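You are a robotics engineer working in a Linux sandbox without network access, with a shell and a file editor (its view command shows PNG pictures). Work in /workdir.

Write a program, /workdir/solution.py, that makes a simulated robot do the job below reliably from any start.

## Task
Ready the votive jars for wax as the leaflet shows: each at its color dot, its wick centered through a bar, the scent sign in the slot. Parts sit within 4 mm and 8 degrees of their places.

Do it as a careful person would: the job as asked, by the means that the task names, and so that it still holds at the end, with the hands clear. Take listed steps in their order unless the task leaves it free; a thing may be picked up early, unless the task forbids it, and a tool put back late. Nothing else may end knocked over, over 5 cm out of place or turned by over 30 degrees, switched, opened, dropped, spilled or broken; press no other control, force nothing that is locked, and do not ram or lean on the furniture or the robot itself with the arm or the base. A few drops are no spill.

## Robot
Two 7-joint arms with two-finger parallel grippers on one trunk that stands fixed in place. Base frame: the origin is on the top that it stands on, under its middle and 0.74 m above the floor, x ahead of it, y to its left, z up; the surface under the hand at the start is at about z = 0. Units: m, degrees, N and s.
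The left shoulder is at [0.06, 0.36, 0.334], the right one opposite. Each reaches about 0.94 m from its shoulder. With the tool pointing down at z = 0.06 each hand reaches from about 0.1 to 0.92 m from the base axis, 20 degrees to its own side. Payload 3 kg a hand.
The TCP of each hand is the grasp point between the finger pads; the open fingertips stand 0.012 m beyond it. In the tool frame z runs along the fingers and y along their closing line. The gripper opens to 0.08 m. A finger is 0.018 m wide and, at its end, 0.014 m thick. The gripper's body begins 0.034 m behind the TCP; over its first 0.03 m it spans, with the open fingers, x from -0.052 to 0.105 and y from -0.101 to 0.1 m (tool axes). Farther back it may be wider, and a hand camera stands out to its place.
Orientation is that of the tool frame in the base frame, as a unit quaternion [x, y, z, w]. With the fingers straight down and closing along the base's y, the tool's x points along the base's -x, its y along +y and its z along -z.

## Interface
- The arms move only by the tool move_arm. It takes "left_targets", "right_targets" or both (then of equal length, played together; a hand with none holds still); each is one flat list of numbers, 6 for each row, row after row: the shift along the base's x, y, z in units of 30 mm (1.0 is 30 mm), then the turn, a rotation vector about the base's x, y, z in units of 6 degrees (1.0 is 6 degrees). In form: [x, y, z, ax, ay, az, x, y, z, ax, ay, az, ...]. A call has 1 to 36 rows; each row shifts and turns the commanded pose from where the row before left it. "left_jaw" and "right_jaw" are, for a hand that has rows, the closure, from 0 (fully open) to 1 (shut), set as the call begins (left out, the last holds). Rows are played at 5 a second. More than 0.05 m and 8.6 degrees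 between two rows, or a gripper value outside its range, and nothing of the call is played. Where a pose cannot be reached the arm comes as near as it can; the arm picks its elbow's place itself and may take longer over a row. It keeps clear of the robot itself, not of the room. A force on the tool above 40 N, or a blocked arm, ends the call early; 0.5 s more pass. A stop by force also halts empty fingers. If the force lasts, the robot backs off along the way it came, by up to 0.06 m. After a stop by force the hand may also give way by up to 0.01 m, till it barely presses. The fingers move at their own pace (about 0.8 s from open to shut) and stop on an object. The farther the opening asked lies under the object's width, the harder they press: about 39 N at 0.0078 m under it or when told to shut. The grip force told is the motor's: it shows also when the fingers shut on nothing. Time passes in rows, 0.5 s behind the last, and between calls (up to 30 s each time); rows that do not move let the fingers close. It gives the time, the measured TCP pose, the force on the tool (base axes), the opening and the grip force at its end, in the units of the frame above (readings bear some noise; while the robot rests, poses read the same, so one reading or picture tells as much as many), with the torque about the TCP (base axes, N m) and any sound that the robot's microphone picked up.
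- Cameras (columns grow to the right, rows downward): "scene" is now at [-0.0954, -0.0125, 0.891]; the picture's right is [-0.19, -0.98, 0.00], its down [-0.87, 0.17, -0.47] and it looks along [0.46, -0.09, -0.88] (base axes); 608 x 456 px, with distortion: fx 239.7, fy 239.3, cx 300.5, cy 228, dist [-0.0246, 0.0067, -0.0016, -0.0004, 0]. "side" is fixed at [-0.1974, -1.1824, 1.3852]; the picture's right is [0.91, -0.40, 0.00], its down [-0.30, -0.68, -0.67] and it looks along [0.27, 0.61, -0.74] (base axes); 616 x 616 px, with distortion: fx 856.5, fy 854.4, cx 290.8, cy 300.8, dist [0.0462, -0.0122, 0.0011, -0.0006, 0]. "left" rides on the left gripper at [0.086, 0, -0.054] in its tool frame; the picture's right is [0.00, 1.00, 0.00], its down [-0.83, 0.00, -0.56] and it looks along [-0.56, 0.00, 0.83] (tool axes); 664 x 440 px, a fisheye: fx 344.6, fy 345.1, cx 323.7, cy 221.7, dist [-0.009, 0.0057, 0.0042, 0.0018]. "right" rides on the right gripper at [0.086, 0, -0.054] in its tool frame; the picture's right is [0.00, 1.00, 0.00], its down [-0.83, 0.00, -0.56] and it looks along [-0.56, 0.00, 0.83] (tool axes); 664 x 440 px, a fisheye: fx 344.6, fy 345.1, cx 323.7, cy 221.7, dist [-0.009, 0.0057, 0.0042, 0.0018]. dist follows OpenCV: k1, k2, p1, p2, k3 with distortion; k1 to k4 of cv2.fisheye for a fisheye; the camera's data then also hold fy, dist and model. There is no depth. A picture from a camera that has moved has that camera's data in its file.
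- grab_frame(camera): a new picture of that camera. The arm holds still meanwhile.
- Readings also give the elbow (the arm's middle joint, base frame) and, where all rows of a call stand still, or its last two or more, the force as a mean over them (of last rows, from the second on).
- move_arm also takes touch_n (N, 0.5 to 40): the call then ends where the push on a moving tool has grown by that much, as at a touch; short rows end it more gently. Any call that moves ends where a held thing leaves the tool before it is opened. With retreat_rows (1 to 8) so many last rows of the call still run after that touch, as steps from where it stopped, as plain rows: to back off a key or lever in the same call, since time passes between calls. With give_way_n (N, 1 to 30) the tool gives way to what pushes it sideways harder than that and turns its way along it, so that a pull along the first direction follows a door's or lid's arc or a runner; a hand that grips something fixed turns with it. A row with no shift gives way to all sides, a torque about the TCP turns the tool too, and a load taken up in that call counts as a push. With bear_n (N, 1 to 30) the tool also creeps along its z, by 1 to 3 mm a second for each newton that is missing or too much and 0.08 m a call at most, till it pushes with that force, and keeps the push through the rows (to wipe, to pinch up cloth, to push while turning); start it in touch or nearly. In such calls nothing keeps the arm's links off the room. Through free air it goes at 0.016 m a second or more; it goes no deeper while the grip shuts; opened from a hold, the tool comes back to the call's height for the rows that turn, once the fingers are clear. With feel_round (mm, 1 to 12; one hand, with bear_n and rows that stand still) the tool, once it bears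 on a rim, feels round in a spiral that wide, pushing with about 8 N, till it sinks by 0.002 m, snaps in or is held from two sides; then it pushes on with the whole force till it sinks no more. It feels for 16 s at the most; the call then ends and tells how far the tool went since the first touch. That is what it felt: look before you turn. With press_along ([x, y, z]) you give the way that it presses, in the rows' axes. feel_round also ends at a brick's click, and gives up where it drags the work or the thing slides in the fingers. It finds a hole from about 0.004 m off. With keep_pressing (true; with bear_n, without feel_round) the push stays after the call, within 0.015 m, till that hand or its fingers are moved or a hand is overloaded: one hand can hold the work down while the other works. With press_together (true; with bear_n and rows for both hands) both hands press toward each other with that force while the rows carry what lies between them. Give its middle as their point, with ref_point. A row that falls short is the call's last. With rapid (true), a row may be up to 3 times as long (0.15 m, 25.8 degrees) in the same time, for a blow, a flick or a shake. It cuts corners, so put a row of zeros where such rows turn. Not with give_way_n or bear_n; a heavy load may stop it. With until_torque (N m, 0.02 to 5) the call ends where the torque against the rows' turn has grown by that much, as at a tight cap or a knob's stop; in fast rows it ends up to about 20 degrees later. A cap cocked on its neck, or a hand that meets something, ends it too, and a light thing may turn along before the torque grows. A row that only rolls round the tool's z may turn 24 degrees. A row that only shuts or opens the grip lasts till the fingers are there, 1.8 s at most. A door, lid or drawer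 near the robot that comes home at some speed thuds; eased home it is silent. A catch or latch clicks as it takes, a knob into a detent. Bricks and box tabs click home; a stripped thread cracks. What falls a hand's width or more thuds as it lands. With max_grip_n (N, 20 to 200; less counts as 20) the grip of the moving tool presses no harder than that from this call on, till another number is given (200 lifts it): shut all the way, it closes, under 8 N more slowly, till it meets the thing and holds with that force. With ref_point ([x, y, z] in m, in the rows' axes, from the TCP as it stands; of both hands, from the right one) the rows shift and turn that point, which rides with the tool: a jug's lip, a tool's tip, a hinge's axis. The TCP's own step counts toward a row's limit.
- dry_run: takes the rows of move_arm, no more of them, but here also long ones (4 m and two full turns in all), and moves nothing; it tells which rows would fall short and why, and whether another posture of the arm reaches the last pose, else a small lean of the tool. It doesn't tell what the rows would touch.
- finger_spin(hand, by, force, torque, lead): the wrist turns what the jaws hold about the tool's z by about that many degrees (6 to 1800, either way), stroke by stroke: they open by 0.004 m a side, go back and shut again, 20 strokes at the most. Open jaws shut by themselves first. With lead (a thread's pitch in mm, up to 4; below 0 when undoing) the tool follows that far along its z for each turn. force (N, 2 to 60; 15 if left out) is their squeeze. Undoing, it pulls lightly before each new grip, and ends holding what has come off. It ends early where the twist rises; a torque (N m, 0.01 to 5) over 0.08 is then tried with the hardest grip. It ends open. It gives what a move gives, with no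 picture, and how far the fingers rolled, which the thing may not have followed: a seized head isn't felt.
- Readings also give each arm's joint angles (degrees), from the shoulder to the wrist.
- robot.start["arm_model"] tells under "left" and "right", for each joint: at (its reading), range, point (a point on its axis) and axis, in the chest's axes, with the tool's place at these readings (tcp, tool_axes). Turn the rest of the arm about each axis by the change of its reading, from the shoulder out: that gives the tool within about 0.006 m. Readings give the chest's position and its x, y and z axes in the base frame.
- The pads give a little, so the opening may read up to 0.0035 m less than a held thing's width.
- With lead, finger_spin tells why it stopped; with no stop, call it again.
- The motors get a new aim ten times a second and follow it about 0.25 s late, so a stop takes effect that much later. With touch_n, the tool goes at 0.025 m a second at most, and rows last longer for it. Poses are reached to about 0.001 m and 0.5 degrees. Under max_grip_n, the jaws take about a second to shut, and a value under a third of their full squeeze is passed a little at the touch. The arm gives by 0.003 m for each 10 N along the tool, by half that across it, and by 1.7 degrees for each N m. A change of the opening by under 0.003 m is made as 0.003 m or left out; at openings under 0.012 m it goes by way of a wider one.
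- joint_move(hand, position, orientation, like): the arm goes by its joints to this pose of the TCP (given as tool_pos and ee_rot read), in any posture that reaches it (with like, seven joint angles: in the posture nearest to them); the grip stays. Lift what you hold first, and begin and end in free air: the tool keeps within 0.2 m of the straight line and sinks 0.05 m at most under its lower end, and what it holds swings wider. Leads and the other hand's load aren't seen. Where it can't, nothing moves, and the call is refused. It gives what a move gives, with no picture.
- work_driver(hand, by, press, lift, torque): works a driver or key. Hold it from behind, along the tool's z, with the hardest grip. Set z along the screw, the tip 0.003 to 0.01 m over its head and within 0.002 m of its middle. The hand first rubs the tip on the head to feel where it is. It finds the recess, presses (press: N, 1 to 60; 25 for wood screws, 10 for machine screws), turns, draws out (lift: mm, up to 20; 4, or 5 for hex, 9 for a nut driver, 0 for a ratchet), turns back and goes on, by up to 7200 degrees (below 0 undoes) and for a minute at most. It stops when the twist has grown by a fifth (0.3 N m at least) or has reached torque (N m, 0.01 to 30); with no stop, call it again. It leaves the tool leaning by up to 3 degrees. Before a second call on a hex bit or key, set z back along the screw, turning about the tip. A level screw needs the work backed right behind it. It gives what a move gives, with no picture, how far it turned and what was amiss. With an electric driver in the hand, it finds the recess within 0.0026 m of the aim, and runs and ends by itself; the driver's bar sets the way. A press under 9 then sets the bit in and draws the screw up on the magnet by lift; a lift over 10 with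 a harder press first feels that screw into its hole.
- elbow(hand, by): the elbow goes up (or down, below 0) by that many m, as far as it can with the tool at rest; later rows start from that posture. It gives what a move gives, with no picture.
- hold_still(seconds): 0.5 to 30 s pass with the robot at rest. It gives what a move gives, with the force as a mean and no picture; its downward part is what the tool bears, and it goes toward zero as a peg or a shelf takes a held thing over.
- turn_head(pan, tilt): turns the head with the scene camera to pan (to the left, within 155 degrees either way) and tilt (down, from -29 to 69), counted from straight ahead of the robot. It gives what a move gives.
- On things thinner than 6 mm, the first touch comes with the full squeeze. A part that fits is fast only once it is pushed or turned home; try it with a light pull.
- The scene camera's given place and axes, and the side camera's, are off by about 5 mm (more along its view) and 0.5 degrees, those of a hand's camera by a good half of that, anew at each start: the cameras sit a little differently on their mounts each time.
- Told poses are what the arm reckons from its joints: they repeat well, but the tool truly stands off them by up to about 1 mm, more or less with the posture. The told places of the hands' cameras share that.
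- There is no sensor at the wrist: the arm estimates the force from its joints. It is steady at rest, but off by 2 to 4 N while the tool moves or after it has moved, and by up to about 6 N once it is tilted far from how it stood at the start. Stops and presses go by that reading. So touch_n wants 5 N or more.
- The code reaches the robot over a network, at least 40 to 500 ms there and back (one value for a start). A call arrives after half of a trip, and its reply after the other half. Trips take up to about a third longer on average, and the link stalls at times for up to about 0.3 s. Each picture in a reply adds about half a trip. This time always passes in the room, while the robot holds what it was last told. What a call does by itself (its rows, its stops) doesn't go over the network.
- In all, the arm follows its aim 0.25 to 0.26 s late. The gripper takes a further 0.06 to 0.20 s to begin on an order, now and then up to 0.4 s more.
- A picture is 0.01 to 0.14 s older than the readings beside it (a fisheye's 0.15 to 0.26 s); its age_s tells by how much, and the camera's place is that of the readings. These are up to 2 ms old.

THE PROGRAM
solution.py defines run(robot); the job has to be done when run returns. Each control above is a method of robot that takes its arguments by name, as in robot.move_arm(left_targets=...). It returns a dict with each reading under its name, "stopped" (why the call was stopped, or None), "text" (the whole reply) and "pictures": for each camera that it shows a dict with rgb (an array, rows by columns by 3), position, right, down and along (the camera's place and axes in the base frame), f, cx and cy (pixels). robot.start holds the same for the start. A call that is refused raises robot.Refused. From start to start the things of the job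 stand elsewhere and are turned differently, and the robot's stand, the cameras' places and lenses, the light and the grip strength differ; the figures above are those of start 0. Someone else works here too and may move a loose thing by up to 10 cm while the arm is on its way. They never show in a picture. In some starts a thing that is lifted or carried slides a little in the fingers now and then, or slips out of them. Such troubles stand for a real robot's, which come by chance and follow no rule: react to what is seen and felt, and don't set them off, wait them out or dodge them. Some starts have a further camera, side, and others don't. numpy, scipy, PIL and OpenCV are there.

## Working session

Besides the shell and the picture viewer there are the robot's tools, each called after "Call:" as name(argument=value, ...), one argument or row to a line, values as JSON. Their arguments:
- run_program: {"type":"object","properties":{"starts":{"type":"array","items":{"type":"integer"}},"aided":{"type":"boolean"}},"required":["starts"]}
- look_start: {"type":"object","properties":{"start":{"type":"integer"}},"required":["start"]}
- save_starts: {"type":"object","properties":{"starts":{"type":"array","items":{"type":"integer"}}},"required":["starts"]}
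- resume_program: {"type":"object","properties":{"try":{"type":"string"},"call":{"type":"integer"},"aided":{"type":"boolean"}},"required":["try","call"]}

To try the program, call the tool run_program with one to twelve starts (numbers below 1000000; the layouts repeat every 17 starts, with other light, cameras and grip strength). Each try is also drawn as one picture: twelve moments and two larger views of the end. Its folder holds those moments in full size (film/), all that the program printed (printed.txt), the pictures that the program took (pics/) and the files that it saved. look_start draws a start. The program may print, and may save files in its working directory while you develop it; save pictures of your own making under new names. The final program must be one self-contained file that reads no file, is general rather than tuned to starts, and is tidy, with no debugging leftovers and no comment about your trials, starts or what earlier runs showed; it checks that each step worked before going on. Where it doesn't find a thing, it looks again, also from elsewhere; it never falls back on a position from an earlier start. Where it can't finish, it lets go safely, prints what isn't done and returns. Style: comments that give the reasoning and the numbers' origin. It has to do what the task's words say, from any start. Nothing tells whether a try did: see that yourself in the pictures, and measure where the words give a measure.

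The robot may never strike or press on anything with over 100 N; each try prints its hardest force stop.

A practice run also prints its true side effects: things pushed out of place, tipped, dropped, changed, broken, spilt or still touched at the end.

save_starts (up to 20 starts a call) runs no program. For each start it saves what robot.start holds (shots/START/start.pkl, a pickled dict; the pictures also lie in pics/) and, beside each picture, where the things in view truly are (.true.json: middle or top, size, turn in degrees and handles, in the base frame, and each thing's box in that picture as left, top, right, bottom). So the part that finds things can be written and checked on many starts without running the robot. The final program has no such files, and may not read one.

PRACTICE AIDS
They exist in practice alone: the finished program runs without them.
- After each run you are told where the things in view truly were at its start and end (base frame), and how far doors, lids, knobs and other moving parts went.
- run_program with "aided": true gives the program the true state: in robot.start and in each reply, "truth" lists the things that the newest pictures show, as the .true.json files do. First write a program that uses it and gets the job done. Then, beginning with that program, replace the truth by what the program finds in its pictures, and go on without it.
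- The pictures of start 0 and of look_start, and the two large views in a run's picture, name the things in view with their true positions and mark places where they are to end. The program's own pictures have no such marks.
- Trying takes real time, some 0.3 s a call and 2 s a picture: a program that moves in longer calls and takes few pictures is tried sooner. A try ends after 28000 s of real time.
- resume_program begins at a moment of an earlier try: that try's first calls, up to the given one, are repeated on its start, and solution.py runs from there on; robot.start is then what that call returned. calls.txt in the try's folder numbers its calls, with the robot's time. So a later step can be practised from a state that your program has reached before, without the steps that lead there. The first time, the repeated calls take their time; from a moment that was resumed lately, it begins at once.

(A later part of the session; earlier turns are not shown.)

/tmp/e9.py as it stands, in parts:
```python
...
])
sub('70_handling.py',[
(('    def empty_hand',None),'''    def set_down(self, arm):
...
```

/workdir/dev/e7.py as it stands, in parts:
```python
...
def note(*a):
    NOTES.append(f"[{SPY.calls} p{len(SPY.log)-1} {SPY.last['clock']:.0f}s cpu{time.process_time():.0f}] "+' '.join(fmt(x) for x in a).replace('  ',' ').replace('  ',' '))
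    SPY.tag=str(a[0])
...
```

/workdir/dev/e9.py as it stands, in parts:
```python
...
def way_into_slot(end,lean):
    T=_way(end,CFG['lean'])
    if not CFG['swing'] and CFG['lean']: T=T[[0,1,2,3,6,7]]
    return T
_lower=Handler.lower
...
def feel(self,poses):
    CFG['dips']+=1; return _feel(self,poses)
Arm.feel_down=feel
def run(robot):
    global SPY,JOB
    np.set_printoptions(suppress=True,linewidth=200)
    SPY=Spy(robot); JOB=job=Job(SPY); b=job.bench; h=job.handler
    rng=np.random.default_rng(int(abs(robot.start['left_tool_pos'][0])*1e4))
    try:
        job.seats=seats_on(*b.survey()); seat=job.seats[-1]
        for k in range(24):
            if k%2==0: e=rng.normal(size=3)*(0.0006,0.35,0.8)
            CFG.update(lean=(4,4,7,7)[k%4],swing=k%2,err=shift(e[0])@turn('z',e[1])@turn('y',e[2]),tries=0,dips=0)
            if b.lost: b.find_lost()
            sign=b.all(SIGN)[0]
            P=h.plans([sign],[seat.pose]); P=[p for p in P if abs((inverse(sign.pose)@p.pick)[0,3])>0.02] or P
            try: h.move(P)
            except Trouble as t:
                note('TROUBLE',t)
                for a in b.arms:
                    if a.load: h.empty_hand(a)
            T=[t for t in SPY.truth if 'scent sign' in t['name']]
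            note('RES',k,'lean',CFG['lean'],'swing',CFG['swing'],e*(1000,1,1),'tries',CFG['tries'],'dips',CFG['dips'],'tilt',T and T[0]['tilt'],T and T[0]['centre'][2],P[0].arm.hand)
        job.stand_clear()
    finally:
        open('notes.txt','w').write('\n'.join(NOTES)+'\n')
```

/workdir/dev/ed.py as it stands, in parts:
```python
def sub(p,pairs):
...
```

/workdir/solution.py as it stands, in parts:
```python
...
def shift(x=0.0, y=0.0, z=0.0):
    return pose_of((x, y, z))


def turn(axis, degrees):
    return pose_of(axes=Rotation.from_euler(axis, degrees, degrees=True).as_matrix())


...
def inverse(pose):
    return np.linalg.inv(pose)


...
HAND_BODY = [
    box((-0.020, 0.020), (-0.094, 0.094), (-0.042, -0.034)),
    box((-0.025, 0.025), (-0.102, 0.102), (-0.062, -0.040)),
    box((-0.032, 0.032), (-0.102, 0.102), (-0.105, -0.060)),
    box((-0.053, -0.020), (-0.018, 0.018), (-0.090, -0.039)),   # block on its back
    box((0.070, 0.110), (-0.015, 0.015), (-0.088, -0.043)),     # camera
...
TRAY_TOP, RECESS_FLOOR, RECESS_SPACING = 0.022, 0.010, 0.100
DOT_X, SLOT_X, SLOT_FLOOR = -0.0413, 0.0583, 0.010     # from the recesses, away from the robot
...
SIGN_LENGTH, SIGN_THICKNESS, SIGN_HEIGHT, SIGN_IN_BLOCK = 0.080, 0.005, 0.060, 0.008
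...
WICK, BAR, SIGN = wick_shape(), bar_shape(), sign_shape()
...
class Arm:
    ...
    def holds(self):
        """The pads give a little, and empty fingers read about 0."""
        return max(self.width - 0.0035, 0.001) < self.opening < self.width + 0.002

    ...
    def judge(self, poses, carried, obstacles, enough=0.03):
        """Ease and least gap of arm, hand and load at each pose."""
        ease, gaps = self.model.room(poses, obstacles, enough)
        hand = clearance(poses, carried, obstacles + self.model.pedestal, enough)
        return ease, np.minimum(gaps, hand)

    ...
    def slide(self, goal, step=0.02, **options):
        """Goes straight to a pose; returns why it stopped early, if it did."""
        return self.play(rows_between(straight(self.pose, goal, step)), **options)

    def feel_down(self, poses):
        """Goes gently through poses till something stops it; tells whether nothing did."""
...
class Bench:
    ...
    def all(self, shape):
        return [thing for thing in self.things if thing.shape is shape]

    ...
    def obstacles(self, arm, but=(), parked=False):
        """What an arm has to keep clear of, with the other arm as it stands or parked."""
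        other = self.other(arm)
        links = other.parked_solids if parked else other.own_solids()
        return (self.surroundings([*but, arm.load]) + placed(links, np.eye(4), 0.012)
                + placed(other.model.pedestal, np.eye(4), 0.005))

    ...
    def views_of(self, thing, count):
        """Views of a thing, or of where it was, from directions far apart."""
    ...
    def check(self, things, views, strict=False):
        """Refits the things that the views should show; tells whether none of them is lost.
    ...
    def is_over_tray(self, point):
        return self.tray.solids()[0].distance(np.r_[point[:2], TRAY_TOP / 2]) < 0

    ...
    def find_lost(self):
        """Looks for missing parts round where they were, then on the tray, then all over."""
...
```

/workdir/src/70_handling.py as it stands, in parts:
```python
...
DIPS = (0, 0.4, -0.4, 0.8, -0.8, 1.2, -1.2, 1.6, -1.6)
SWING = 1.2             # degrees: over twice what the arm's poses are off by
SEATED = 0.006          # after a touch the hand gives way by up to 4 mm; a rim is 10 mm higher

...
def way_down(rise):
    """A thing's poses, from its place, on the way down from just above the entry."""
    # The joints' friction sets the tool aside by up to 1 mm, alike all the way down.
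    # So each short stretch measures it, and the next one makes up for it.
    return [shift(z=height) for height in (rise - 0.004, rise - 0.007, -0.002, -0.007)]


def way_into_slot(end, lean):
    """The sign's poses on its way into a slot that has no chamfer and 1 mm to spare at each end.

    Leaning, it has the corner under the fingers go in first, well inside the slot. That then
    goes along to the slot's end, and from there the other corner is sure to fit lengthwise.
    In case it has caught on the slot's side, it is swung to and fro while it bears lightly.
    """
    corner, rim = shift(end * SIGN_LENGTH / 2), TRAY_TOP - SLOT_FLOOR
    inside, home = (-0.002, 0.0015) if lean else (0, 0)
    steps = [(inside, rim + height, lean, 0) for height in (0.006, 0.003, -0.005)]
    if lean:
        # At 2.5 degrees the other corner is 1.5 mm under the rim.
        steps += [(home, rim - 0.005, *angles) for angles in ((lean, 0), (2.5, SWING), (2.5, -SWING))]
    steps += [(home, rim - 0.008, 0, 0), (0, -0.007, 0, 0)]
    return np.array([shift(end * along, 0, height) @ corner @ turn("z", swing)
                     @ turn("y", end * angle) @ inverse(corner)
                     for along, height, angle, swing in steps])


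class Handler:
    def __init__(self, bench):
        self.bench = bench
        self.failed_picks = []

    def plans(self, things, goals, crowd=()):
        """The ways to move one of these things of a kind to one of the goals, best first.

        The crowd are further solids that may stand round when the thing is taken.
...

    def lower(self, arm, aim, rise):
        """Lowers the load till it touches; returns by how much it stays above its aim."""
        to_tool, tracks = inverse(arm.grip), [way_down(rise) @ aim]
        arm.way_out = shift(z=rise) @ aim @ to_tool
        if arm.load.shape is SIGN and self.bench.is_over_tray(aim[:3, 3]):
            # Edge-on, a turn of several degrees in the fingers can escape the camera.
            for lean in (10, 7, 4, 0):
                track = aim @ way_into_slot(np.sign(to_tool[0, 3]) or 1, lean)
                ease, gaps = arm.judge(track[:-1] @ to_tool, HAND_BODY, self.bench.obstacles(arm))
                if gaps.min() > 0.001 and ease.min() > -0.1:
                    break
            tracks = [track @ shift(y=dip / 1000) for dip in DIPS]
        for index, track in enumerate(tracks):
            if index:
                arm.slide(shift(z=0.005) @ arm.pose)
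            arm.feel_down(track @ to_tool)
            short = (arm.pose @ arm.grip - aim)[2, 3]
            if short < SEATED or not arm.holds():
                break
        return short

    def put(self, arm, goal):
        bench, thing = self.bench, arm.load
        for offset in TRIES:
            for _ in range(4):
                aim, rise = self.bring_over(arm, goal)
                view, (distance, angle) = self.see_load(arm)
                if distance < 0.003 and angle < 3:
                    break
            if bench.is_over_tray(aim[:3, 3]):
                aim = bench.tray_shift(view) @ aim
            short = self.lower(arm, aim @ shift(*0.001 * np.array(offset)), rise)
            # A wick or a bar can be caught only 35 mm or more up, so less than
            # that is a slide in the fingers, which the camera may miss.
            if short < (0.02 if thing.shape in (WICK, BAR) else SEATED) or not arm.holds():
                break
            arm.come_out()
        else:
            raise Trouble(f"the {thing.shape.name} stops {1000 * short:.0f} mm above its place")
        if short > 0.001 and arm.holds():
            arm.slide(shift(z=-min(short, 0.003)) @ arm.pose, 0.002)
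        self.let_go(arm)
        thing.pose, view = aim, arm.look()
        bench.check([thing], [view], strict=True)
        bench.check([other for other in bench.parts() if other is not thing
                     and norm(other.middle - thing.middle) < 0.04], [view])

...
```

```bash
cd /workdir; for s in 37 35; do echo == $s; sed -n '/plan sign/,/RES 0/p' runs/025_start$s/notes.txt | awk '/RES 0/{print; exit} {print}' | grep -v "down.*None" | cut -c1-150 | sed 's/ cpu[0-9]*//; s/stopped in row/S/' ; done
```

```text
== 37
[68 p14 88s] plan sign 1.21 left [ 0.4508 -0.2728 0.0671 -70.6391 -0.2474 0.1453] -> [ 0.4068 -0.0215 0.01 ]
[73 p15 124s] refit sign err[-1. 0.7 1.5] y-0.3 t0/0 s0.89c0.97n66 
[73 p15 124s] refit bar err[-0.2 -0.8 1. ] y0.1 t0/0 s0.97c0.82n69 
[73 p15 124s] refit bar err[ 0.1 -0.9 1.2] y0.1 t0/0 s1.00c0.92n64 
[73 p15 124s] refit bar err[-0.4 0.4 1.4] y0.0 t0/0 s0.93c0.45n29 
[73 p15 124s] refit wick err[ 0.4 -0.8 1.4] t0/0 s1.00c0.65n32 
[77 p16 129s] refit sign err[-1.4 1.5 0.9] y-0.2 t0/0 s0.96c0.97n46 
[79 p16 133s] held [-0.7 0. 0. -0. -0.2 0. ] 0.0042
[83 p17 137s] load sign err[-0.7 -0.4 1. ] y-0.4 t1/0 s0.94c0.91n50 [-0.6 -1.3 -0.3 -0.1 -0.5 -0. ] 0.0042
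[88 p18 144s] load sign err[-0.6 0.2 1.6] y0.1 t0/1 s0.96c0.77n54 [-0.1 -0.2 -0. -0.2 -0.1 -0.1] 0.0042
[88 p18 144s] tray s1.00c0.87n130 [0.1 0.2 0.1]
[91 p18 150s] down [ 0.3 1.9 20.4] S 4 (le [0.2, 0.1, -0.7]
[95 p18 154s] down [ 0.4 1.6 20.2] S 5 (le [-0.3, 0.6, -1.8]
[99 p18 160s] down [ 0.6 0.9 19.7] S 5 (le [0.5, -0.3, -1.0]
[103 p18 165s] down [ 0.2 1.8 19.6] S 5 (le [-0.4, -0.4, -1.6]
[111 p18 175s] down [ 0. 1.1 19.8] S 4 (le [0.0, -0.2, 0.3]
[115 p18 180s] down [-0.5 1.7 19.8] S 4 (le [-0.5, 0.7, 0.4]
[119 p18 185s] down [-0.1 2.1 19.7] S 4 (le [-1.7, -0.3, 0.6]
[123 p18 190s] down [ 0.1 2. 19.4] S 5 (le [-0.2, 0.1, -0.9]
[129 p19 194s] load sign err[-0.6 -0.9 1.6] y0.3 t0/3 s0.93c0.79n54 [ 0.7 -0.1 0.4 0.2 0.5 -0.2] 0.0042
[129 p19 194s] tray s0.99c0.90n129 [0.2 0.2 0.1]
[132 p19 200s] down [ 0.3 2.4 19.1] S 5 (le [-0.5, -0.2, 0.3]
[136 p19 205s] down [ 0.1 1.7 19.1] S 5 (le [0.4, 0.8, -0.2]
[144 p19 216s] down [ 0.4 1.7 18.8] S 5 (le [-0.7, -0.9, -0.4]
[150 p19 224s] down [ 0.6 5.1 13. ] S 3 (le [-0.3, -0.3, -1.7]
[154 p19 229s] down [-0.1 1.7 19.7] S 4 (le [-0.6, 0.7, -0.8]
[158 p19 234s] down [-0.1 1.9 19.8] S 4 (le [-0.1, 0.1, -0.7]
[162 p19 240s] down [ 0.2 2.1 19.5] S 5 (le [-1.5, 0.0, -1.0]
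[166 p19 245s] down [ 0.1 1.4 19.3] S 5 (le [-0.3, 0.1, 0.2]
[172 p20 249s] TRUE slide scent sign [ 0.2 -3.4 4.5] tilt 4 at [ 0.4 -0.025 0.065]
[172 p20 249s] held? s0.73c0.60n59 1.65 s0.89c0.86n44 1.92
[172 p20 249s] load sign err[-0.8 -1.8 -1.4] y0.0 t3/4 s0.89c0.86n44 SLID [-2.8 0.3 -0.1 0.2 -3.4 0. ] 0.0042
[177 p21 253s] load sign err[-0.3 -1.8 -1.3] y0.1 t0/1 s0.98c0.92n46 [ 0. -0.1 0. -0.1 -0. -0.1] 0.0042
[177 p21 253s] tray s1.00c0.89n132 [ 0.3 0.2 -0. ]
[180 p21 259s] down [ 0.3 1.5 18.8] S 4 (le [-0.6, 0.6, 0.6]
[188 p21 269s] down [ 0.2 2.4 18.6] S 4 (le [0.5, 0.6, -1.2]
[192 p21 274s] down [-0. 2.5 18.4] S 5 (le [0.5, -0.5, -1.1]
[198 p21 282s] down [ 0.5 3.8 14.4] S 3 (le [0.2, 0.8, -0.3]
[202 p21 288s] down [ 0.4 2.2 19. ] S 5 (le [-0.2, 0.0, -0.1]
[208 p21 296s] down [ 0.4 2.9 13.3] S 3 (le [0.8, 0.7, 0.3]
[212 p21 302s] down [ 0.4 2.1 18.7] S 5 (le [-0.2, -0.3, -0.5]
[216 p21 307s] down [ 0.2 2.2 18.7] S 4 (le [-0.6, 0.3, -0.1]
[222 p22 311s] load sign err[-0.1 -2.6 -1.4] y0.0 t1/2 s0.93c0.83n43 [-0.6 0.2 -0.4 0.3 -0.5 0.2] 0.0042
[222 p22 311s] tray s0.98c0.93n125 [0.1 0.2 0.1]
[225 p22 317s] down [ 0.4 2.1 18.7] S 5 (le [-1.1, -0.8, 0.0]
[229 p22 322s] down [ 0.2 1.8 18.8] S 4 (le [-0.6, 0.3, -1.1]
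[233 p22 328s] down [ 0.4 2.2 18.5] S 5 (le [1.6, -0.4, 0.3]
[237 p22 333s] down [-0.3 1.4 18.7] S 5 (le [-0.6, 1.0, -0.3]
[247 p22 346s] down [ 0.1 1.3 18.9] S 4 (le [-0.3, 0.8, -1.5]
[254 p22 356s] down [0.2 0.7 6.6] S 7 (le [-1.0, -1.5, -0.4]
[258 p23 360s] refit sign err[-0.1 -1.3 -0.2] y-0.2 t0/0 s1.00c0.83n50 
[258 p23 360s] RES 0 lean 4 swing 0 [ 0.1513 -0.1072 -1.0859] tries 4 dips 34 tilt 0 0.04 left
== 35
[72 p15 96s] plan sign 1.41 right [ 0.4657 -0.5212 0.0659 97.1609 -30.1061 0.0269] -> [ 0.4077 -0.2196 0.01 ]
[79 p16 127s] refit sign err[ 0.4 -1.6 0.5] y-1.2 t0/0 s0.79c0.93n33 s0.94c0.94n34 
[79 p16 127s] refit bar err[-1.4 0.1 0.7] y0.2 t0/0 s1.00c0.83n69 
[79 p16 127s] refit bar err[-0.4 0.3 0.8] y-0.1 t0/0 s1.00c0.69n59 
[79 p16 127s] refit bar err[-0.7 0.5 0.8] y0.2 t0/0 s0.97c0.81n67 
[79 p16 127s] refit wick err[-1.3 1.2 0.5] t0/0 s0.89c0.93n57 
[79 p16 127s] refit wick err[-1.2 0.3 0.7] t0/0 s0.96c0.47n53 
[79 p16 127s] refit wick err[-2.8 1.6 0.6] t0/0 s0.98c0.49n56 
[83 p17 132s] refit sign err[ 0.2 -1.6 0.6] y-0.9 t0/0 s0.96c0.90n28 
[85 p17 137s] held [-1.2 0. 1.3 0. -0.1 -0. ] 0.0043
[89 p18 141s] load sign err[-0.9 0.3 0.8] y0.9 t0/1 s0.93c0.94n46 [-0.3 0.5 -0.1 0.7 -0. -0.1] 0.0043
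[94 p19 148s] load sign err[-1.3 0.6 0.9] y0.3 t0/1 s1.00c0.83n45 [-0.2 0.4 -0. 0.4 0. -0.2] 0.0043
[94 p19 148s] tray s0.99c0.89n148 [-0.7 0.8 0.6]
[99 p19 156s] down [ 0.4 -3.6 13.5] S 3 (ri [-0.5, -1.2, -1.8]
[103 p19 162s] down [ 0.1 -1.7 19.1] S 4 (ri [1.1, 0.6, -3.3]
[109 p19 170s] down [-0.3 -3. 12.7] S 3 (ri [-1.4, 0.3, -2.6]
[115 p19 178s] down [-0.2 -4. 12.4] S 3 (ri [-3.4, 0.4, 0.4]
[119 p19 184s] down [-0.1 -2.3 19.4] S 5 (ri [-2.2, -0.5, -1.5]
[123 p19 189s] down [ 0.7 -2.2 19.2] S 4 (ri [-0.9, -1.3, -1.6]
[127 p19 194s] down [ 0.1 -3. 19.1] S 4 (ri [-0.6, -1.2, -1.4]
[131 p19 199s] down [ 0.6 -2.1 19.1] S 5 (ri [-0.8, -0.6, -2.2]
[135 p19 204s] down [-0.2 -2.6 19. ] S 4 (ri [-0.5, 0.3, -0.6]
[141 p20 209s] held? s0.76c0.54n34 1.22 s0.92c0.78n39 2.04
[141 p20 209s] load sign err[-0.6 -1.4 1.5] y0.2 t0/4 s0.92c0.78n39 SLID [-1.5 0.1 -2.1 0.1 0.3 -0. ] 0.0043
[141 p20 209s] tray s0.99c0.90n147 [-0.8 0.7 0.8]
[146 p20 217s] down [ 0. -3.2 13. ] S 3 (ri [-0.6, -0.6, -1.7]
[156 p20 231s] down [ 0. -1.6 21.3] S 4 (ri [-1.2, -1.3, -2.2]
[160 p20 236s] down [ 0.2 -1.8 21.5] S 3 (ri [-1.8, -0.1, -1.5]
[164 p20 241s] down [ 0. -2.5 21.3] S 3 (ri [-2.2, -0.3, -2.9]
[168 p20 246s] down [ 0.6 -1.9 21.3] S 4 (ri [-1.5, -1.7, -2.2]
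[172 p20 251s] down [-0.7 -1.7 21.4] S 3 (ri [-0.6, 0.1, -0.9]
[176 p20 256s] down [ 0.1 -2. 21.2] S 4 (ri [-2.0, 1.3, -0.7]
[180 p20 261s] down [ 0.5 -2. 21.4] S 3 (ri [-1.3, -1.1, -1.0]
[186 p21 266s] TRUE slide scent sign [-0.3 0.8 2.2] tilt 5 at [ 0.4 -0.216 0.063]
[186 p21 266s] load sign err[-0.4 -2. 0.4] y-0.2 t0/5 s0.86c0.82n37 [-0.6 0. -0.6 -0.1 -0.1 0.1] 0.0043
[186 p21 266s] tray s0.97c0.89n146 [-0.7 0.7 0.7]
[189 p21 271s] down [ 0.8 -2. 22.1] S 3 (ri [-1.6, -1.6, -1.6]
[199 p21 285s] down [-0.1 -1.9 21.8] S 3 (ri [-1.7, -3.3, -2.0]
[203 p21 289s] down [ 1. -2.1 22. ] S 3 (ri [-0.7, -2.6, -2.5]
[207 p21 294s] down [-0.1 -1.7 21.9] S 4 (ri [-0.3, 0.7, -1.3]
[211 p21 299s] down [ 0.3 -1.8 22. ] S 3 (ri [-0.5, 1.6, -1.2]
[215 p21 304s] down [ 0.5 -2.2 21.9] S 4 (ri [0.4, -0.5, -0.3]
[219 p21 310s] down [ 0.7 -1.6 21.9] S 3 (ri [-0.4, -1.6, -0.7]
[223 p21 314s] down [ 0.2 -1.9 21.8] S 3 (ri [-1.8, -0.6, -0.9]
[229 p22 319s] load sign err[-0.8 -2.3 1.3] y-0.2 t0/5 s1.00c0.78n37 [-0.3 0.1 -0.3 0.1 0. -0.1] 0.0043
[229 p22 319s] tray s0.99c0.85n152 [-0.8 0.7 0.7]
[234 p22 327s] down [ 0.1 -2.8 12.9] S 3 (ri [-1.3, -0.1, -3.4]
[238 p22 333s] down [-0.1 -1.3 22.2] S 3 (ri [-0.2, -1.5, -1.5]
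[248 p22 346s] down [ 0.2 -1.3 22. ] S 3 (ri [-2.0, -0.5, -2.6]
[252 p22 351s] down [-0.3 -2. 21.9] S 3 (ri [-3.5, -0.8, -2.4]
[256 p22 356s] down [ 0.2 -1.3 22. ] S 3 (ri [-1.3, -1.6, -1.7]
[260 p22 361s] down [ 0.3 -1.4 22. ] S 3 (ri [-2.6, -0.8, -2.0]
[264 p22 366s] down [ 0.1 -2.2 22.1] S 3 (ri [-1.4, -1.0, -4.3]
[268 p22 371s] down [ 0. -2.2 22.2] S 3 (ri [-1.3, -0.3, -1.7]
[274 p23 376s] load sign err[-0.2 -1.9 0.3] y-0.7 t0/7 s0.97c0.74n37 [-0.5 0. -0.6 -0. 0. 0. ] 0.0043
[274 p23 376s] tray s0.99c0.85n151 [-0.7 0.8 0.6]
[277 p23 381s] down [ 0. -1.5 23. ] S 3 (ri [-2.0, -0.8, -1.1]
[281 p23 386s] down [ 0.5 -1.1 23.1] S 4 (ri [-2.1, -1.3, -1.4]
[285 p23 391s] down [-0.6 -1.8 22.8] S 4 (ri [-2.8, -0.9, -2.6]
[288 p23 395s] down [ 0.1 -1.9 22.9] S 2 (ri [-0.7, -1.3, -2.6]
[295 p23 405s] down [-0.2 -2.9 11. ] S 4 (ri [-4.1, -0.7, 0.2]
[300 p24 411s] refit sign err[-0.6 -2. -5.4] y0.1 t0/9 s0.70c0.79n30 
[300 p24 411s] RES 0 lean 4 swing 0 [ 0.6811 -0.571 -1.9057] tries 5 dips 41 tilt 9 0.046 right
```

```bash
cd /workdir; grep -v "move_arm$\|grab_frame$\|dry_run$\|hold_still$" runs/025_start35/calls.txt | head; grep -n "^\[29[0-9]\|^\[30[0-9]\|^\[31[0-9]" runs/025_start35/notes.txt | cut -c1-160; awk 'NR>1{d=$2-p; if(d>2.2 && $4=="move_arm" && $1>95 && $1<330) print $1,d} {p=$2}' runs/025_start35/calls.txt | tr '\n' ';'; cat runs/025_start35/printed.txt | head
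```

```text
170:[290 p23 397s cpu28] down [ 0.8 -1.5 25.4] None [-0.7, -0.3, -2.6]
171:[291 p23 398s cpu28] down [-0.6 -1.1 23. ] None [0.5, -2.8, -3.4]
172:[292 p23 400s cpu28] down [-0.3 -1.4 14.2] None [-2.7, -0.4, -0.1]
173:[293 p23 402s cpu28] down [ 0. -5.3 14. ] None [-5.4, 0.3, -2.0]
174:[294 p23 403s cpu28] down [-0.2 -3.4 13. ] None [-4.7, -3.0, 4.2]
175:[295 p23 405s cpu28] down [-0.2 -2.9 11. ] stopped in row 4 (ri [-4.1, -0.7, 0.2]
176:[300 p24 411s cpu28] refit sign err[-0.6 -2. -5.4] y0.1 t0/9 s0.70c0.79n30 
177:[300 p24 411s cpu28] RES 0 lean 4 swing 0 [ 0.6811 -0.571 -1.9057] tries 5 dips 41 tilt 9 0.046 right
178:[300 p24 411s cpu29] plan sign 0.62 right [ 0.4074 -0.2425 0.068 90.1172 30.0134 -0.0313] -> [ 0.4077 -0.2196 0.01 ]
179:[305 p25 417s cpu29] refit sign err[-0.4 2.5 -5.3] y-0.1 t0/9 s0.84c0.78n38 s1.00c0.94n38 
180:[305 p25 417s cpu29] refit bar err[-0.9 0.4 0.5] y0.0 t0/0 s0.98c0.72n64 
181:[305 p25 417s cpu29] refit wick err[-0.9 -0.5 0.7] t0/0 s0.97c0.59n37 
182:[310 p26 426s cpu29] held [-0.5 -0. 0. -0. 0. -0. ] 0.005
183:[314 p27 430s cpu29] load sign err[-0.8 5.3 -4.9] y-0.3 t1/9 s0.95c0.70n19 [-0.8 0.3 -0.8 -0.3 -1.1 -0.1] 0.005
184:[319 p28 435s cpu30] load sign err[-0.5 5.4 -4.6] y-0.1 t0/8 s0.95c0.77n20 [-0. 0.3 0. 0.2 0. 0.2] 0.005
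185:[319 p28 435s cpu30] tray s1.00c0.93n100 [-0.8 0.2 0.7]
187 2.4;275 2.4;302 2.8;307 2.8;310 3;
```

```bash
cd /workdir/dev; python3 - <<'EOF'
from ed import sub
sub('70_handling.py',[
(('    def lower(self, arm, aim, rise):','    def put(self'),'''    def work_into_slot(self, arm, aim):
        to_tool = inverse(arm.grip)
        # Edge-on, a turn of several degrees in the fingers can escape the camera.
        for lean in (10, 7, 4, 0):
            track = aim @ way_into_slot(np.sign(to_tool[0, 3]) or 1, lean)
            ease, gaps = arm.judge(track[:-1] @ to_tool, HAND_BODY, self.bench.obstacles(arm))
            if gaps.min() > 0.001 and ease.min() > -0.1:
                break
        note('lean', lean, ease.min(), gaps.min())
        for dip in DIPS:
            poses = track @ shift(y=dip / 1000) @ to_tool
            if arm.feel_down(poses[:3]):
                # A corner is in, so what it touches on the rest of its way is the slot.
                for pose in poses[3:]:
                    arm.feel_down([pose])
                return
            arm.slide(shift(z=0.005) @ arm.pose)
            if not arm.holds():
                return

    def lower(self, arm, aim, rise):
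        """Lowers the load till it touches; returns by how much it stays above its aim."""
        arm.way_out = shift(z=rise) @ aim @ inverse(arm.grip)
        if arm.load.shape is SIGN and self.bench.is_over_tray(aim[:3, 3]):
            self.work_into_slot(arm, aim)
        else:
            arm.feel_down(way_down(rise) @ aim @ inverse(arm.grip))
        return (arm.pose @ arm.grip - aim)[2, 3]

'''),
('''    inside, home = (-0.002, 0.0015) if lean else (0, 0)
    steps = [(inside, rim + height, lean, 0) for height in (0.006, 0.003, -0.005)]
    if lean:
        # At 2.5 degrees the other corner is 1.5 mm under the rim.
        steps += [(home, rim - 0.005, *angles) for angles in ((lean, 0), (2.5, SWING), (2.5, -SWING))]
''','''    inside, home = (-0.003, 0.0015) if lean else (0, 0)
    steps = [(inside, rim + height, lean, 0) for height in (0.007, 0.004, -0.004)]
    if lean:
        # At 2 degrees the other corner is just over 1 mm under the rim.
        steps += [(home, rim - 0.004, *angles) for angles in ((lean, 0), (2, SWING), (2, -SWING))]
'''),
])
s=open('e9.py').read()
s=s.replace("CFG['dips']+=1;","CFG['dips']+=len(poses)>1;").replace("rng.normal(size=3)*(0.0006,0.35,0.8)","rng.normal(size=3)*(0.0010,0.7,0.9)")
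s=s.replace("            if b.lost: b.find_lost()\n","            if k and T and T[0]['tilt']>3: b.check(b.all(SIGN),b.views_of(b.all(SIGN)[0],3),strict=True)\n            if b.lost: b.find_lost()\n")
open('e9.py','w').write(s)
EOF
cd ..; (cat src/*.py dev/spy.py; sed '/^def run/,$d' dev/e7.py; cat dev/e9.py) > solution.py; python3 -c "import solution"
```

```text
(no output)
```

Call:
run_program(
  starts=[37,35],
  aided=true,
)

```text
start 37: the program ran to its end; ended at 1382 s after 1077 calls; force stops 0; side effects: none; picture: runs/026_start37/film.png
truly, at the start (base frame, m): amber votive jar middle [0.2, 0.231, 0.031], turned 97.0 degrees; tabbed wick middle [0.266, -0.172, 0.045], turned -83.0 degrees; wick bar middle [0.348, -0.226, 0.007], turned 19.0 degrees; green votive jar middle [0.535, 0.245, 0.031], turned 94.0 degrees; tabbed wick middle [0.21, -0.3, 0.045], turned -118.0 degrees; wick bar middle [0.354, -0.309, 0.007], turned 13.0 degrees; blue votive jar middle [0.438, 0.325, 0.031], turned 43.0 degrees; tabbed wick middle [0.263, -0.235, 0.045], turned -86.0 degrees; wick bar middle [0.467, -0.413, 0.007], turned -9.0 degrees; scent sign middle [0.458, -0.292, 0.038], turned -70.0 degrees; leaflet middle [0.625, -0.106, 0.133], turned -96.0 degrees; scent oil tin middle [0.699, -0.52, 0.055], turned 0.0 degrees; sign block middle [0.458, -0.292, 0.013], turned -70.0 degrees
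truly, at the end (base frame, m): amber votive jar middle [0.2, 0.231, 0.031], turned 97.0 degrees; tabbed wick middle [0.266, -0.172, 0.045], turned -83.0 degrees; wick bar middle [0.348, -0.226, 0.007], turned 19.0 degrees; green votive jar middle [0.535, 0.245, 0.031], turned 94.0 degrees; tabbed wick middle [0.21, -0.3, 0.045], turned -118.0 degrees; wick bar middle [0.354, -0.309, 0.007], turned 13.0 degrees; blue votive jar middle [0.438, 0.325, 0.031], turned 43.0 degrees; tabbed wick middle [0.263, -0.235, 0.045], turned -86.0 degrees; wick bar middle [0.467, -0.413, 0.007], turned -9.0 degrees; scent sign middle [0.407, -0.021, 0.04], turned -90.0 degrees

start 35: the program ran to its end; ended at 1241 s after 955 calls; force stops 0; side effects: none; picture: runs/026_start35/film.png
truly, at the start (base frame, m): amber votive jar middle [0.169, -0.034, 0.031], turned 176.0 degrees; tabbed wick middle [0.183, -0.389, 0.045], turned -88.0 degrees; wick bar middle [0.484, -0.375, 0.007], turned 22.0 degrees; green votive jar middle [0.515, 0.101, 0.031], turned 23.0 degrees; tabbed wick middle [0.381, -0.517, 0.045], turned -88.0 degrees; wick bar middle [0.324, -0.464, 0.007], turned 14.0 degrees; blue votive jar middle [0.106, 0.154, 0.031], turned 42.0 degrees; tabbed wick middle [0.221, -0.458, 0.045], turned -86.0 degrees; wick bar middle [0.565, -0.509, 0.007], turned -80.0 degrees; scent sign middle [0.462, -0.492, 0.038], turned -82.0 degrees; leaflet middle [0.645, -0.22, 0.133], turned -91.0 degrees; sign block middle [0.462, -0.492, 0.013], turned -82.0 degrees
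truly, at the end (base frame, m): amber votive jar middle [0.169, -0.034, 0.031], turned 176.0 degrees; tabbed wick middle [0.183, -0.389, 0.045], turned -88.0 degrees; wick bar middle [0.484, -0.375, 0.007], turned 22.0 degrees; green votive jar middle [0.515, 0.101, 0.031], turned 23.0 degrees; tabbed wick middle [0.381, -0.517, 0.045], turned -88.0 degrees; wick bar middle [0.324, -0.464, 0.007], turned 14.0 degrees; blue votive jar middle [0.106, 0.154, 0.031], turned 42.0 degrees; tabbed wick middle [0.221, -0.458, 0.045], turned -86.0 degrees; wick bar middle [0.565, -0.509, 0.007], turned -80.0 degrees; scent sign middle [0.408, -0.219, 0.04], turned -90.0 degrees
```

```bash
cd /workdir; for s in 37 35; do grep "RES\|TROUBLE" runs/026_start$s/notes.txt | cut -c1-130 | sed 's/^[^]]*] //'; done
```

```text
RES 0 lean 4 swing 0 [ 0.2521 -0.2143 -1.2216] tries 1 dips 3 tilt 1 0.04 left
RES 1 lean 4 swing 1 [ 0.2521 -0.2143 -1.2216] tries 1 dips 1 tilt 0 0.04 left
RES 2 lean 7 swing 0 [-0.2556 -0.2128 1.0618] tries 1 dips 3 tilt 1 0.04 left
RES 3 lean 7 swing 1 [-0.2556 -0.2128 1.0618] tries 2 dips 2 tilt 0 0.04 left
RES 4 lean 4 swing 0 [0.4405 0.29 0.1909] tries 1 dips 3 tilt 0 0.04 left
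RES 5 lean 4 swing 1 [0.4405 0.29 0.1909] tries 1 dips 3 tilt 0 0.04 left
RES 6 lean 7 swing 0 [ 0.1315 -0.8582 0.5504] tries 1 dips 1 tilt 0 0.04 left
RES 7 lean 7 swing 1 [ 0.1315 -0.8582 0.5504] tries 2 dips 6 tilt 0 0.04 left
RES 8 lean 4 swing 0 [-1.5543 -0.2315 -0.8466] tries 1 dips 3 tilt 0 0.04 left
RES 9 lean 4 swing 1 [-1.5543 -0.2315 -0.8466] tries 1 dips 5 tilt 0 0.04 left
RES 10 lean 7 swing 0 [-0.3472 0.5385 -0.5743] tries 1 dips 5 tilt 0 0.04 left
RES 11 lean 7 swing 1 [-0.3472 0.5385 -0.5743] tries 1 dips 5 tilt 0 0.04 left
RES 12 lean 4 swing 0 [0.7677 0.1192 0.2289] tries 1 dips 5 tilt 0 0.04 left
RES 13 lean 4 swing 1 [0.7677 0.1192 0.2289] tries 1 dips 5 tilt 0 0.04 left
RES 14 lean 7 swing 0 [-0.2516 -0.2603 -1.1092] tries 1 dips 3 tilt 0 0.04 left
RES 15 lean 7 swing 1 [-0.2516 -0.2603 -1.1092] tries 1 dips 5 tilt 0 0.04 left
RES 16 lean 4 swing 0 [-0.4405 0.1807 -0.0475] tries 1 dips 3 tilt 0 0.04 left
RES 17 lean 4 swing 1 [-0.4405 0.1807 -0.0475] tries 1 dips 3 tilt 0 0.04 left
RES 18 lean 7 swing 0 [-0.9032 0.0339 -0.9444] tries 1 dips 1 tilt 0 0.04 left
RES 19 lean 7 swing 1 [-0.9032 0.0339 -0.9444] tries 1 dips 5 tilt 0 0.04 left
RES 20 lean 4 swing 0 [-0.7329 -0.0264 -0.3001] tries 1 dips 1 tilt 0 0.04 left
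RES 21 lean 4 swing 1 [-0.7329 -0.0264 -0.3001] tries 1 dips 1 tilt 1 0.04 left
TROUBLE the sign stops 7 mm above its place
RES 22 lean 7 swing 0 [-1.6344 -0.6288 -0.3107] tries 7 dips 9 tilt 0 0.03 left
RES 23 lean 7 swing 1 [-1.6344 -0.6288 -0.3107] tries 1 dips 2 tilt 0 0.04 right
RES 0 lean 4 swing 0 [ 1.1352 -1.142 -2.1439] tries 2 dips 2 tilt 0 0.04 right
RES 1 lean 4 swing 1 [ 1.1352 -1.142 -2.1439] tries 4 dips 4 tilt 0 0.04 right
RES 2 lean 7 swing 0 [-0.1666 -0.484 -1.8306] tries 1 dips 1 tilt 0 0.04 right
RES 3 lean 7 swing 1 [-0.1666 -0.484 -1.8306] tries 2 dips 2 tilt 0 0.04 right
RES 4 lean 4 swing 0 [1.9637 0.4721 1.1408] tries 1 dips 1 tilt 0 0.04 right
RES 5 lean 4 swing 1 [1.9637 0.4721 1.1408] tries 1 dips 1 tilt 0 0.04 right
RES 6 lean 7 swing 0 [-0.2812 0.8488 -1.145 ] tries 1 dips 1 tilt 0 0.04 right
RES 7 lean 7 swing 1 [-0.2812 0.8488 -1.145 ] tries 1 dips 1 tilt 0 0.04 right
RES 8 lean 4 swing 0 [-0.0396 0.1801 -0.5857] tries 1 dips 1 tilt 0 0.04 right
RES 9 lean 4 swing 1 [-0.0396 0.1801 -0.5857] tries 1 dips 1 tilt 0 0.04 right
RES 10 lean 7 swing 0 [ 0.5186 -0.1762 1.2306] tries 1 dips 1 tilt 0 0.04 right
RES 11 lean 7 swing 1 [ 0.5186 -0.1762 1.2306] tries 1 dips 1 tilt 0 0.04 right
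RES 12 lean 4 swing 0 [-0.3656 -0.5701 0.4557] tries 1 dips 1 tilt 0 0.04 right
RES 13 lean 4 swing 1 [-0.3656 -0.5701 0.4557] tries 1 dips 1 tilt 0 0.04 right
RES 14 lean 7 swing 0 [ 1.5442 0.0326 -0.8839] tries 1 dips 1 tilt 0 0.04 right
RES 15 lean 7 swing 1 [ 1.5442 0.0326 -0.8839] tries 2 dips 2 tilt 1 0.04 right
RES 16 lean 4 swing 0 [ 1.9549 0.5111 -0.8823] tries 2 dips 2 tilt 0 0.04 right
RES 17 lean 4 swing 1 [ 1.9549 0.5111 -0.8823] tries 2 dips 2 tilt 0 0.04 right
RES 18 lean 7 swing 0 [-1.2279 -1.6813 -1.2036] tries 1 dips 1 tilt 0 0.04 right
RES 19 lean 7 swing 1 [-1.2279 -1.6813 -1.2036] tries 1 dips 1 tilt 0 0.04 right
RES 20 lean 4 swing 0 [-1.4629 0.5251 0.2863] tries 1 dips 1 tilt 0 0.04 right
RES 21 lean 4 swing 1 [-1.4629 0.5251 0.2863] tries 1 dips 1 tilt 0 0.04 right
RES 22 lean 7 swing 0 [ 0.432 0.5939 -1.8623] tries 1 dips 1 tilt 0 0.04 right
RES 23 lean 7 swing 1 [ 0.432 0.5939 -1.8623] tries 4 dips 5 tilt 0 0.04 right
```

```bash
cd /workdir; f(){ awk -v a="RES $2 " -v b="RES $3 " 'index($0,a){on=1;next} on{print} on&&index($0,b){exit}' runs/026_start$1/notes.txt | grep -v "refit \(bar\|wick\|amber\|green\|blue\)\|tray" | cut -c1-120 | sed 's/ [0-9]*s cpu[0-9]*//; s/stopped in row/S/' | head -$4; echo; }; f 37 21 22 44; f 35 22 23 44; f 35 2 3 30
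```

```text
[932 p126] plan sign 0.12 left [ 0.4077 -0.0211 0.0672 -90.2053 14.9954 0.0102] -> [ 0.4067 -0.0214 0.01 ]
[937 p127] refit sign err[-0.5 -0.5 0.1] y-0.2 t0/1 s1.00c0.78n38 
[940 p128] refit sign err[-0.3 -2.2 0.2] y-0.0 t0/1 s1.00c0.83n36 
[941 p128] held [-3.5 0. -1.4 -0. -0.2 -0. ] 0.0046
[945 p129] held? s0.78c0.87n41 1.2 s0.96c0.87n49 2.0
[945 p129] load sign err[-0.9 -3.9 -3.4] y0.2 t3/1 s0.96c0.87n49 SLID [-1.7 -1.2 3.3 -0.2 3.4 0.5] 0.0042
[950 p130] load sign err[-0.7 -3.6 -3.5] y0.3 t0/3 s0.93c0.86n54 [-0. -0.3 0. -0.3 -0.1 -0.3] 0.0042
[950 p130] lean 10 0.8766507274364064 0.03
[951 p130] down [-1.2 1.4 11.8] None [1.0, -1.2, -1.1]
[952 p130] down [0. 0.1 7.6] None [1.1, -0.3, -0.8]
[953 p130] down [-0.2 0.2 0.1] None [0.8, -0.6, -0.2]
[954 p130] down [ 0.4 -0.5 0. ] None [-0.3, -0.5, -0.6]
[955 p130] down [0. 0.6 2. ] None [-2.1, 2.5, 4.1]
[956 p130] down [ 0. 1.7 13. ] S 3 (le [-0.3, 1.4, -0.6]
[962 p131] load sign err[-0.2 -2.9 -3.6] y-0.4 t1/3 s0.92c0.80n52 [-0.6 -0. -0.3 0.2 -0.8 -0.4] 0.0046
[962 p131] lean 10 0.9223346570446677 0.03
[963 p131] down [-1.2 1.1 11.3] None [0.8, 0.9, -1.7]
[964 p131] down [-0.3 -0.2 8.4] None [0.9, 0.7, -1.6]
[965 p131] down [ 0.1 -0.5 2.4] None [0.5, -0.6, 6.1]
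[967 p131] down [-0.4 0.5 11.5] None [0.8, 0.3, -0.6]
[968 p131] down [ 0.2 -0.5 8.1] None [0.7, 0.8, -0.3]
[969 p131] down [ 1.1 -0.8 2.4] None [0.8, 0.3, 3.7]
[971 p131] down [-0.2 0.1 11.2] None [0.1, 0.4, -1.7]
[972 p131] down [-0.5 0.2 7.1] None [-0.2, 0.6, -2.0]
[973 p131] down [ 0.6 -0.5 1.7] None [-0.2, 0.4, 1.5]
[974 p131] down [ 0.1 -2.4 2.1] None [0.9, -3.4, 5.5]
[975 p131] down [ 0.4 -0.2 6. ] S 6 (le [0.7, 0.4, -1.3]
[976 p131] down [ 1.2 -0.2 15.3] S 5 (le [0.4, 0.4, -1.5]
[982 p132] TRUE slide scent sign [ 0.4 2.3 -0.3] tilt 1 at [ 0.399 -0.019 0.065]
[982 p132] held? s0.86c0.73n58 1.74 s0.94c0.82n51 2.04
[982 p132] load sign err[-0.5 -2.1 -2.4] y-0.3 t0/1 s0.94c0.82n51 SLID [ 2.7 -0.1 -0.4 -0.1 0.3 -0.1] 0.0042
[982 p132] lean 10 0.9134767330257101 0.03
[983 p132] down [-0.8 1.9 11.1] None [0.4, 0.0, -1.1]
[984 p132] down [0. 0.2 8.1] None [0.5, 1.2, -1.4]
[985 p132] down [-0.2 -0.4 0.8] None [0.7, 0.0, 0.3]
[986 p132] down [-0.4 0.6 -0.7] None [-0.1, -0.8, -0.9]
[987 p132] down [-0.2 2.6 4.6] S 6 (le [-2.4, 0.8, 1.8]
[988 p132] down [ 0. 4.7 15. ] S 3 (le [0.5, 1.0, -2.4]
[994 p133] load sign err[-0.5 -2.3 -2.7] y-0.1 t0/1 s0.94c0.82n51 [-0.1 -0. -0.1 0. -0.2 0. ] 0.0046
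[994 p133] lean 10 0.9041398120474686 0.03
[995 p133] down [-1.6 1.5 10.9] None [1.3, 0.9, -1.0]
[996 p133] down [-0. 0.6 8.2] None [-0.2, 0.1, -1.2]
[997 p133] down [-0.1 0.2 0.7] None [-0.4, -0.5, 0.5]
[998 p133] down [-0.2 -1.8 1.1] None [-0.7, -5.3, 0.8]

[871 p142] plan sign 0.62 right [ 0.4069 -0.2443 0.0678 89.634 29.994 -0.0141] -> [ 0.4078 -0.2196 0.01 ]
[876 p143] refit sign err[-0.2 -0.9 0.4] y-0.5 t0/0 s1.00c0.90n38 
[880 p144] held [-0.8 0. -0.1 -0. 0.1 -0. ] 0.0048
[884 p145] load sign err[-0.2 -0.2 -0. ] y0.2 t0/0 s1.00c0.80n20 [-0.1 0.6 -0. 0.1 -0.1 0.1] 0.0048
[889 p146] load sign err[-1.1 -0. 0.4] y0.1 t0/0 s0.95c0.92n20 [ 0. 0.2 0. 0.2 -0. -0. ] 0.0048
[889 p146] lean 10 0.9695276043045146 0.03
[890 p146] down [ 0.2 -0.4 10.8] None [-1.2, -0.9, -1.2]
[891 p146] down [0.1 0.2 8. ] None [-0.7, 0.6, -0.3]
[892 p146] down [-0.5 0.6 3.5] S 5 (ri [-1.8, 0.0, 0.4]
[894 p146] down [-0.2 0.1 10.4] None [-1.3, -1.0, -2.6]
[895 p146] down [ 0.7 -0.3 8.2] None [-0.1, -1.1, -1.9]
[896 p146] down [0.2 0.3 0.1] None [-0.6, 0.6, -0.4]
[897 p146] down [ 0. 0.5 -0.4] None [0.2, -0.6, -1.5]
[898 p146] down [ 0.1 -0.1 1. ] None [0.0, 0.2, -1.6]
[899 p146] down [-0.5 -0.1 0.2] None [-2.0, -1.0, 1.0]
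[900 p146] down [ 0. -1.3 4. ] S 3 (ri [-0.6, -2.7, 0.7]
[901 p146] down [ 0.5 -3.4 14.3] S 3 (ri [0.2, -3.7, -1.1]
[907 p147] held? s0.75c0.57n24 1.01 s1.00c0.98n24 2.1
[907 p147] load sign err[-0.2 0.3 -2.6] y-0.5 t5/3 s1.00c0.98n24 SLID [-1.9 -0.3 3.4 -0.4 -4.8 0.6] 0.0048
[912 p148] load sign err[-0.2 0.2 -2.6] y-0.1 t0/2 s1.00c0.82n24 [-0. -0.5 -0.1 -0.3 -0.1 -0.1] 0.0048
[912 p148] lean 10 1.0 0.03
[913 p148] down [ 0.4 0. 11.3] None [-0.4, 0.0, 0.9]
[914 p148] down [-0.5 0.3 7.6] None [1.4, -2.3, -0.2]
[915 p148] down [ 0.1 -0.2 -0.2] None [-1.4, 0.3, -1.0]
[916 p148] down [-0.1 -0.4 0.4] None [1.1, -0.7, -1.2]
[917 p148] down [0.4 0.5 0.2] None [-0.5, -2.5, 0.5]
[918 p148] down [ 0.3 0.1 -0.3] None [-0.3, 0.7, -1.3]
[919 p148] down [ 1. -1.8 4.4] S 3 (ri [-0.6, 0.0, 1.2]
[920 p148] down [ 1.2 -3.1 15.6] S 3 (ri [-1.5, -0.1, 0.2]
[926 p149] load sign err[-0.1 -0.6 -2.7] y-0.3 t0/2 s1.00c0.96n20 [0.1 0.4 0.1 0.1 0.1 0. ] 0.0048
[926 p149] lean 10 1.0 0.03
[927 p149] down [ 0.4 -0.2 11.1] None [0.8, -1.1, 0.7]
[928 p149] down [-0.7 0.1 7.7] None [0.6, 0.5, -1.3]
[929 p149] down [ 0.1 -0.5 -0.2] None [-1.3, -0.1, 0.0]
[930 p149] down [0. 0.5 0.7] None [-0.3, -1.3, -0.4]
[931 p149] down [ 0.4 0.2 -0.1] None [-0.1, -1.3, 1.1]
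[932 p149] down [ 0.1 -0. -0.2] None [-1.8, -1.6, -0.2]
[933 p149] down [ 0.2 -1.6 4.3] S 3 (ri [-1.1, 0.0, -0.2]
[934 p149] down [ 0.3 -3. 15.4] S 3 (ri [1.2, 0.3, 0.5]
[940 p150] load sign err[-0.5 -0.1 -2.6] y0.3 t0/2 s1.00c0.77n20 [-0.1 0. -0.1 0. -0.2 0. ] 0.0048
[940 p150] lean 10 1.0 0.03
[941 p150] down [-0.5 -0. 10.7] None [-1.5, -0.9, -0.7]
[942 p150] down [0.1 0.4 7.6] None [-1.4, -1.1, -1.4]
[943 p150] down [ 0.3 0.1 -0.1] None [-2.1, 0.5, -0.6]

[225 p36] plan sign 0.62 right [ 0.4069 -0.2443 0.0679 90.4312 29.9922 -0.0085] -> [ 0.4078 -0.2196 0.01 ]
[230 p37] refit sign err[-0.1 -0.5 0.5] y0.4 t0/0 s1.00c0.92n38 
[234 p38] held [-0.1 0. -1.4 -0. -0.1 0. ] 0.005
[238 p39] load sign err[-0.1 -0.3 0.6] y-0.3 t0/0 s0.96c0.83n28 [ 0.1 0.5 0.1 0.1 0.1 -0. ] 0.005
[243 p40] load sign err[-0.1 -0.3 1.2] y0.1 t0/0 s0.96c0.87n28 [-0. 0.2 0. 0.1 0. 0.2] 0.005
[243 p40] lean 10 0.9223402900999983 0.03
[244 p40] down [-0.6 -0.7 11. ] None [0.2, 0.8, -2.4]
[245 p40] down [0.5 0.5 8.4] None [-1.2, 0.6, -2.7]
[246 p40] down [ 0.3 -0.5 -0.3] None [-1.1, -0.3, 0.0]
[247 p40] down [-0.4 0.5 -0.5] None [0.2, -0.2, 0.9]
[248 p40] down [ 0.4 -1. 0.5] None [0.0, 0.0, -1.2]
[249 p40] down [-0.8 0.6 -0.4] None [-2.2, -0.9, -0.3]
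[250 p40] down [-0.1 -1. 3.8] S 2 (ri [-0.4, -2.8, -0.5]
[251 p40] down [-0.2 -2.6 14.8] S 3 (ri [1.3, -1.0, -0.2]
[257 p41] load sign err[-0.4 0.1 0.5] y-0.4 t1/3 s0.93c0.83n29 [-0.7 -0.1 -0.7 0.1 -0.9 -0.5] 0.005
[257 p41] lean 10 0.9857749790959256 0.03
[258 p41] down [ 0.5 -0.7 11.2] None [-0.3, 1.0, -0.2]
[259 p41] down [-0.7 -0.4 7.9] None [-0.6, -0.2, -1.6]
[260 p41] down [ 0.4 0.6 -0.2] None [-1.1, -0.2, -0.3]
[261 p41] down [0.1 0. 0.1] None [-0.8, -1.0, -0.9]
[262 p41] down [ 0.7 -0.5 0.5] None [-3.4, -1.8, -1.0]
[263 p41] down [-0.8 -0.1 -0.6] None [-1.6, -2.4, 0.5]
[264 p41] down [ 0.4 0.5 -0.1] None [-1.0, -2.8, -2.8]
[265 p41] down [ 0.1 -0.8 7.9] S 4 (ri [-1.2, -0.5, -3.1]
[269 p42] refit sign err[-0.9 -0.2 0.2] y-0.1 t0/0 s1.00c0.98n38 
[269 p42] RES 3 lean 7 swing 1 [-0.1666 -0.484 -1.8306] tries 2 dips 2 tilt 0 0.04 right
```

```bash
cd /workdir/dev; python3 - <<'EOF'
from ed import sub
sub('70_handling.py',[
(('def way_into_slot(end, lean):','class Handler:'),'''def way_into_slot(end, lean):
    """The sign's poses on its way into a slot that has no chamfer and 1 mm to spare at each end.

    Leaning, it has the corner under the fingers go in first, well inside the slot, while the
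    other stays 1.5 mm or more over the rim. The first is pushed to the slot's end, and from
    0.5 mm short of that the other is sure to fit.
    """
    corner, rim = shift(end * SIGN_LENGTH / 2), TRAY_TOP - SLOT_FLOOR
    dipped = rim - np.clip(SIGN_LENGTH * math.sin(math.radians(lean)) - 0.0015, 0.004, 0.007)
    inside, pushed, home = (-0.003, 0.003, 0.0025) if lean else (0, 0, 0)
    steps = ((inside, rim + 0.007, lean), (inside, rim + 0.004, lean), (inside, dipped, lean),
             (pushed, dipped, lean), (home, rim - 0.008, 0), (home, -0.007, 0))
    return np.array([shift(end * along, 0, height) @ corner @ turn("y", end * angle)
                     @ inverse(corner) for along, height, angle in steps])


'''),
('''SWING = 1.2             # degrees: over twice what the arm's poses are off by
''',''),
('''                # A corner is in, so what it touches on the rest of its way is the slot.
                for pose in poses[3:]:
                    arm.feel_down([pose])
                return
''','''                # A corner is in. The way goes on from where the slot's end stops it.
                arm.feel_down(poses[3:4])
                shortfall = (arm.pose - poses[3])[:3, 3] @ aim[:3, 0]
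                note('shortfall', round(shortfall * 1000, 1))
                arm.feel_down(shift(*shortfall * aim[:3, 0]) @ poses[4:])
                return
'''),
])
s=open('e9.py').read()
s=s.replace("    if not CFG['swing'] and CFG['lean']: T=T[[0,1,2,3,6,7]]\n","").replace("len(poses)>1","len(poses)==3").replace("lean=(4,4,7,7)[k%4]","lean=(4,7,4,10)[k%4]")
open('e9.py','w').write(s)
EOF
cd ..; (cat src/*.py dev/spy.py; sed '/^def run/,$d' dev/e7.py; cat dev/e9.py) > solution.py; python3 -c "import solution"
```

```text
(no output)
```

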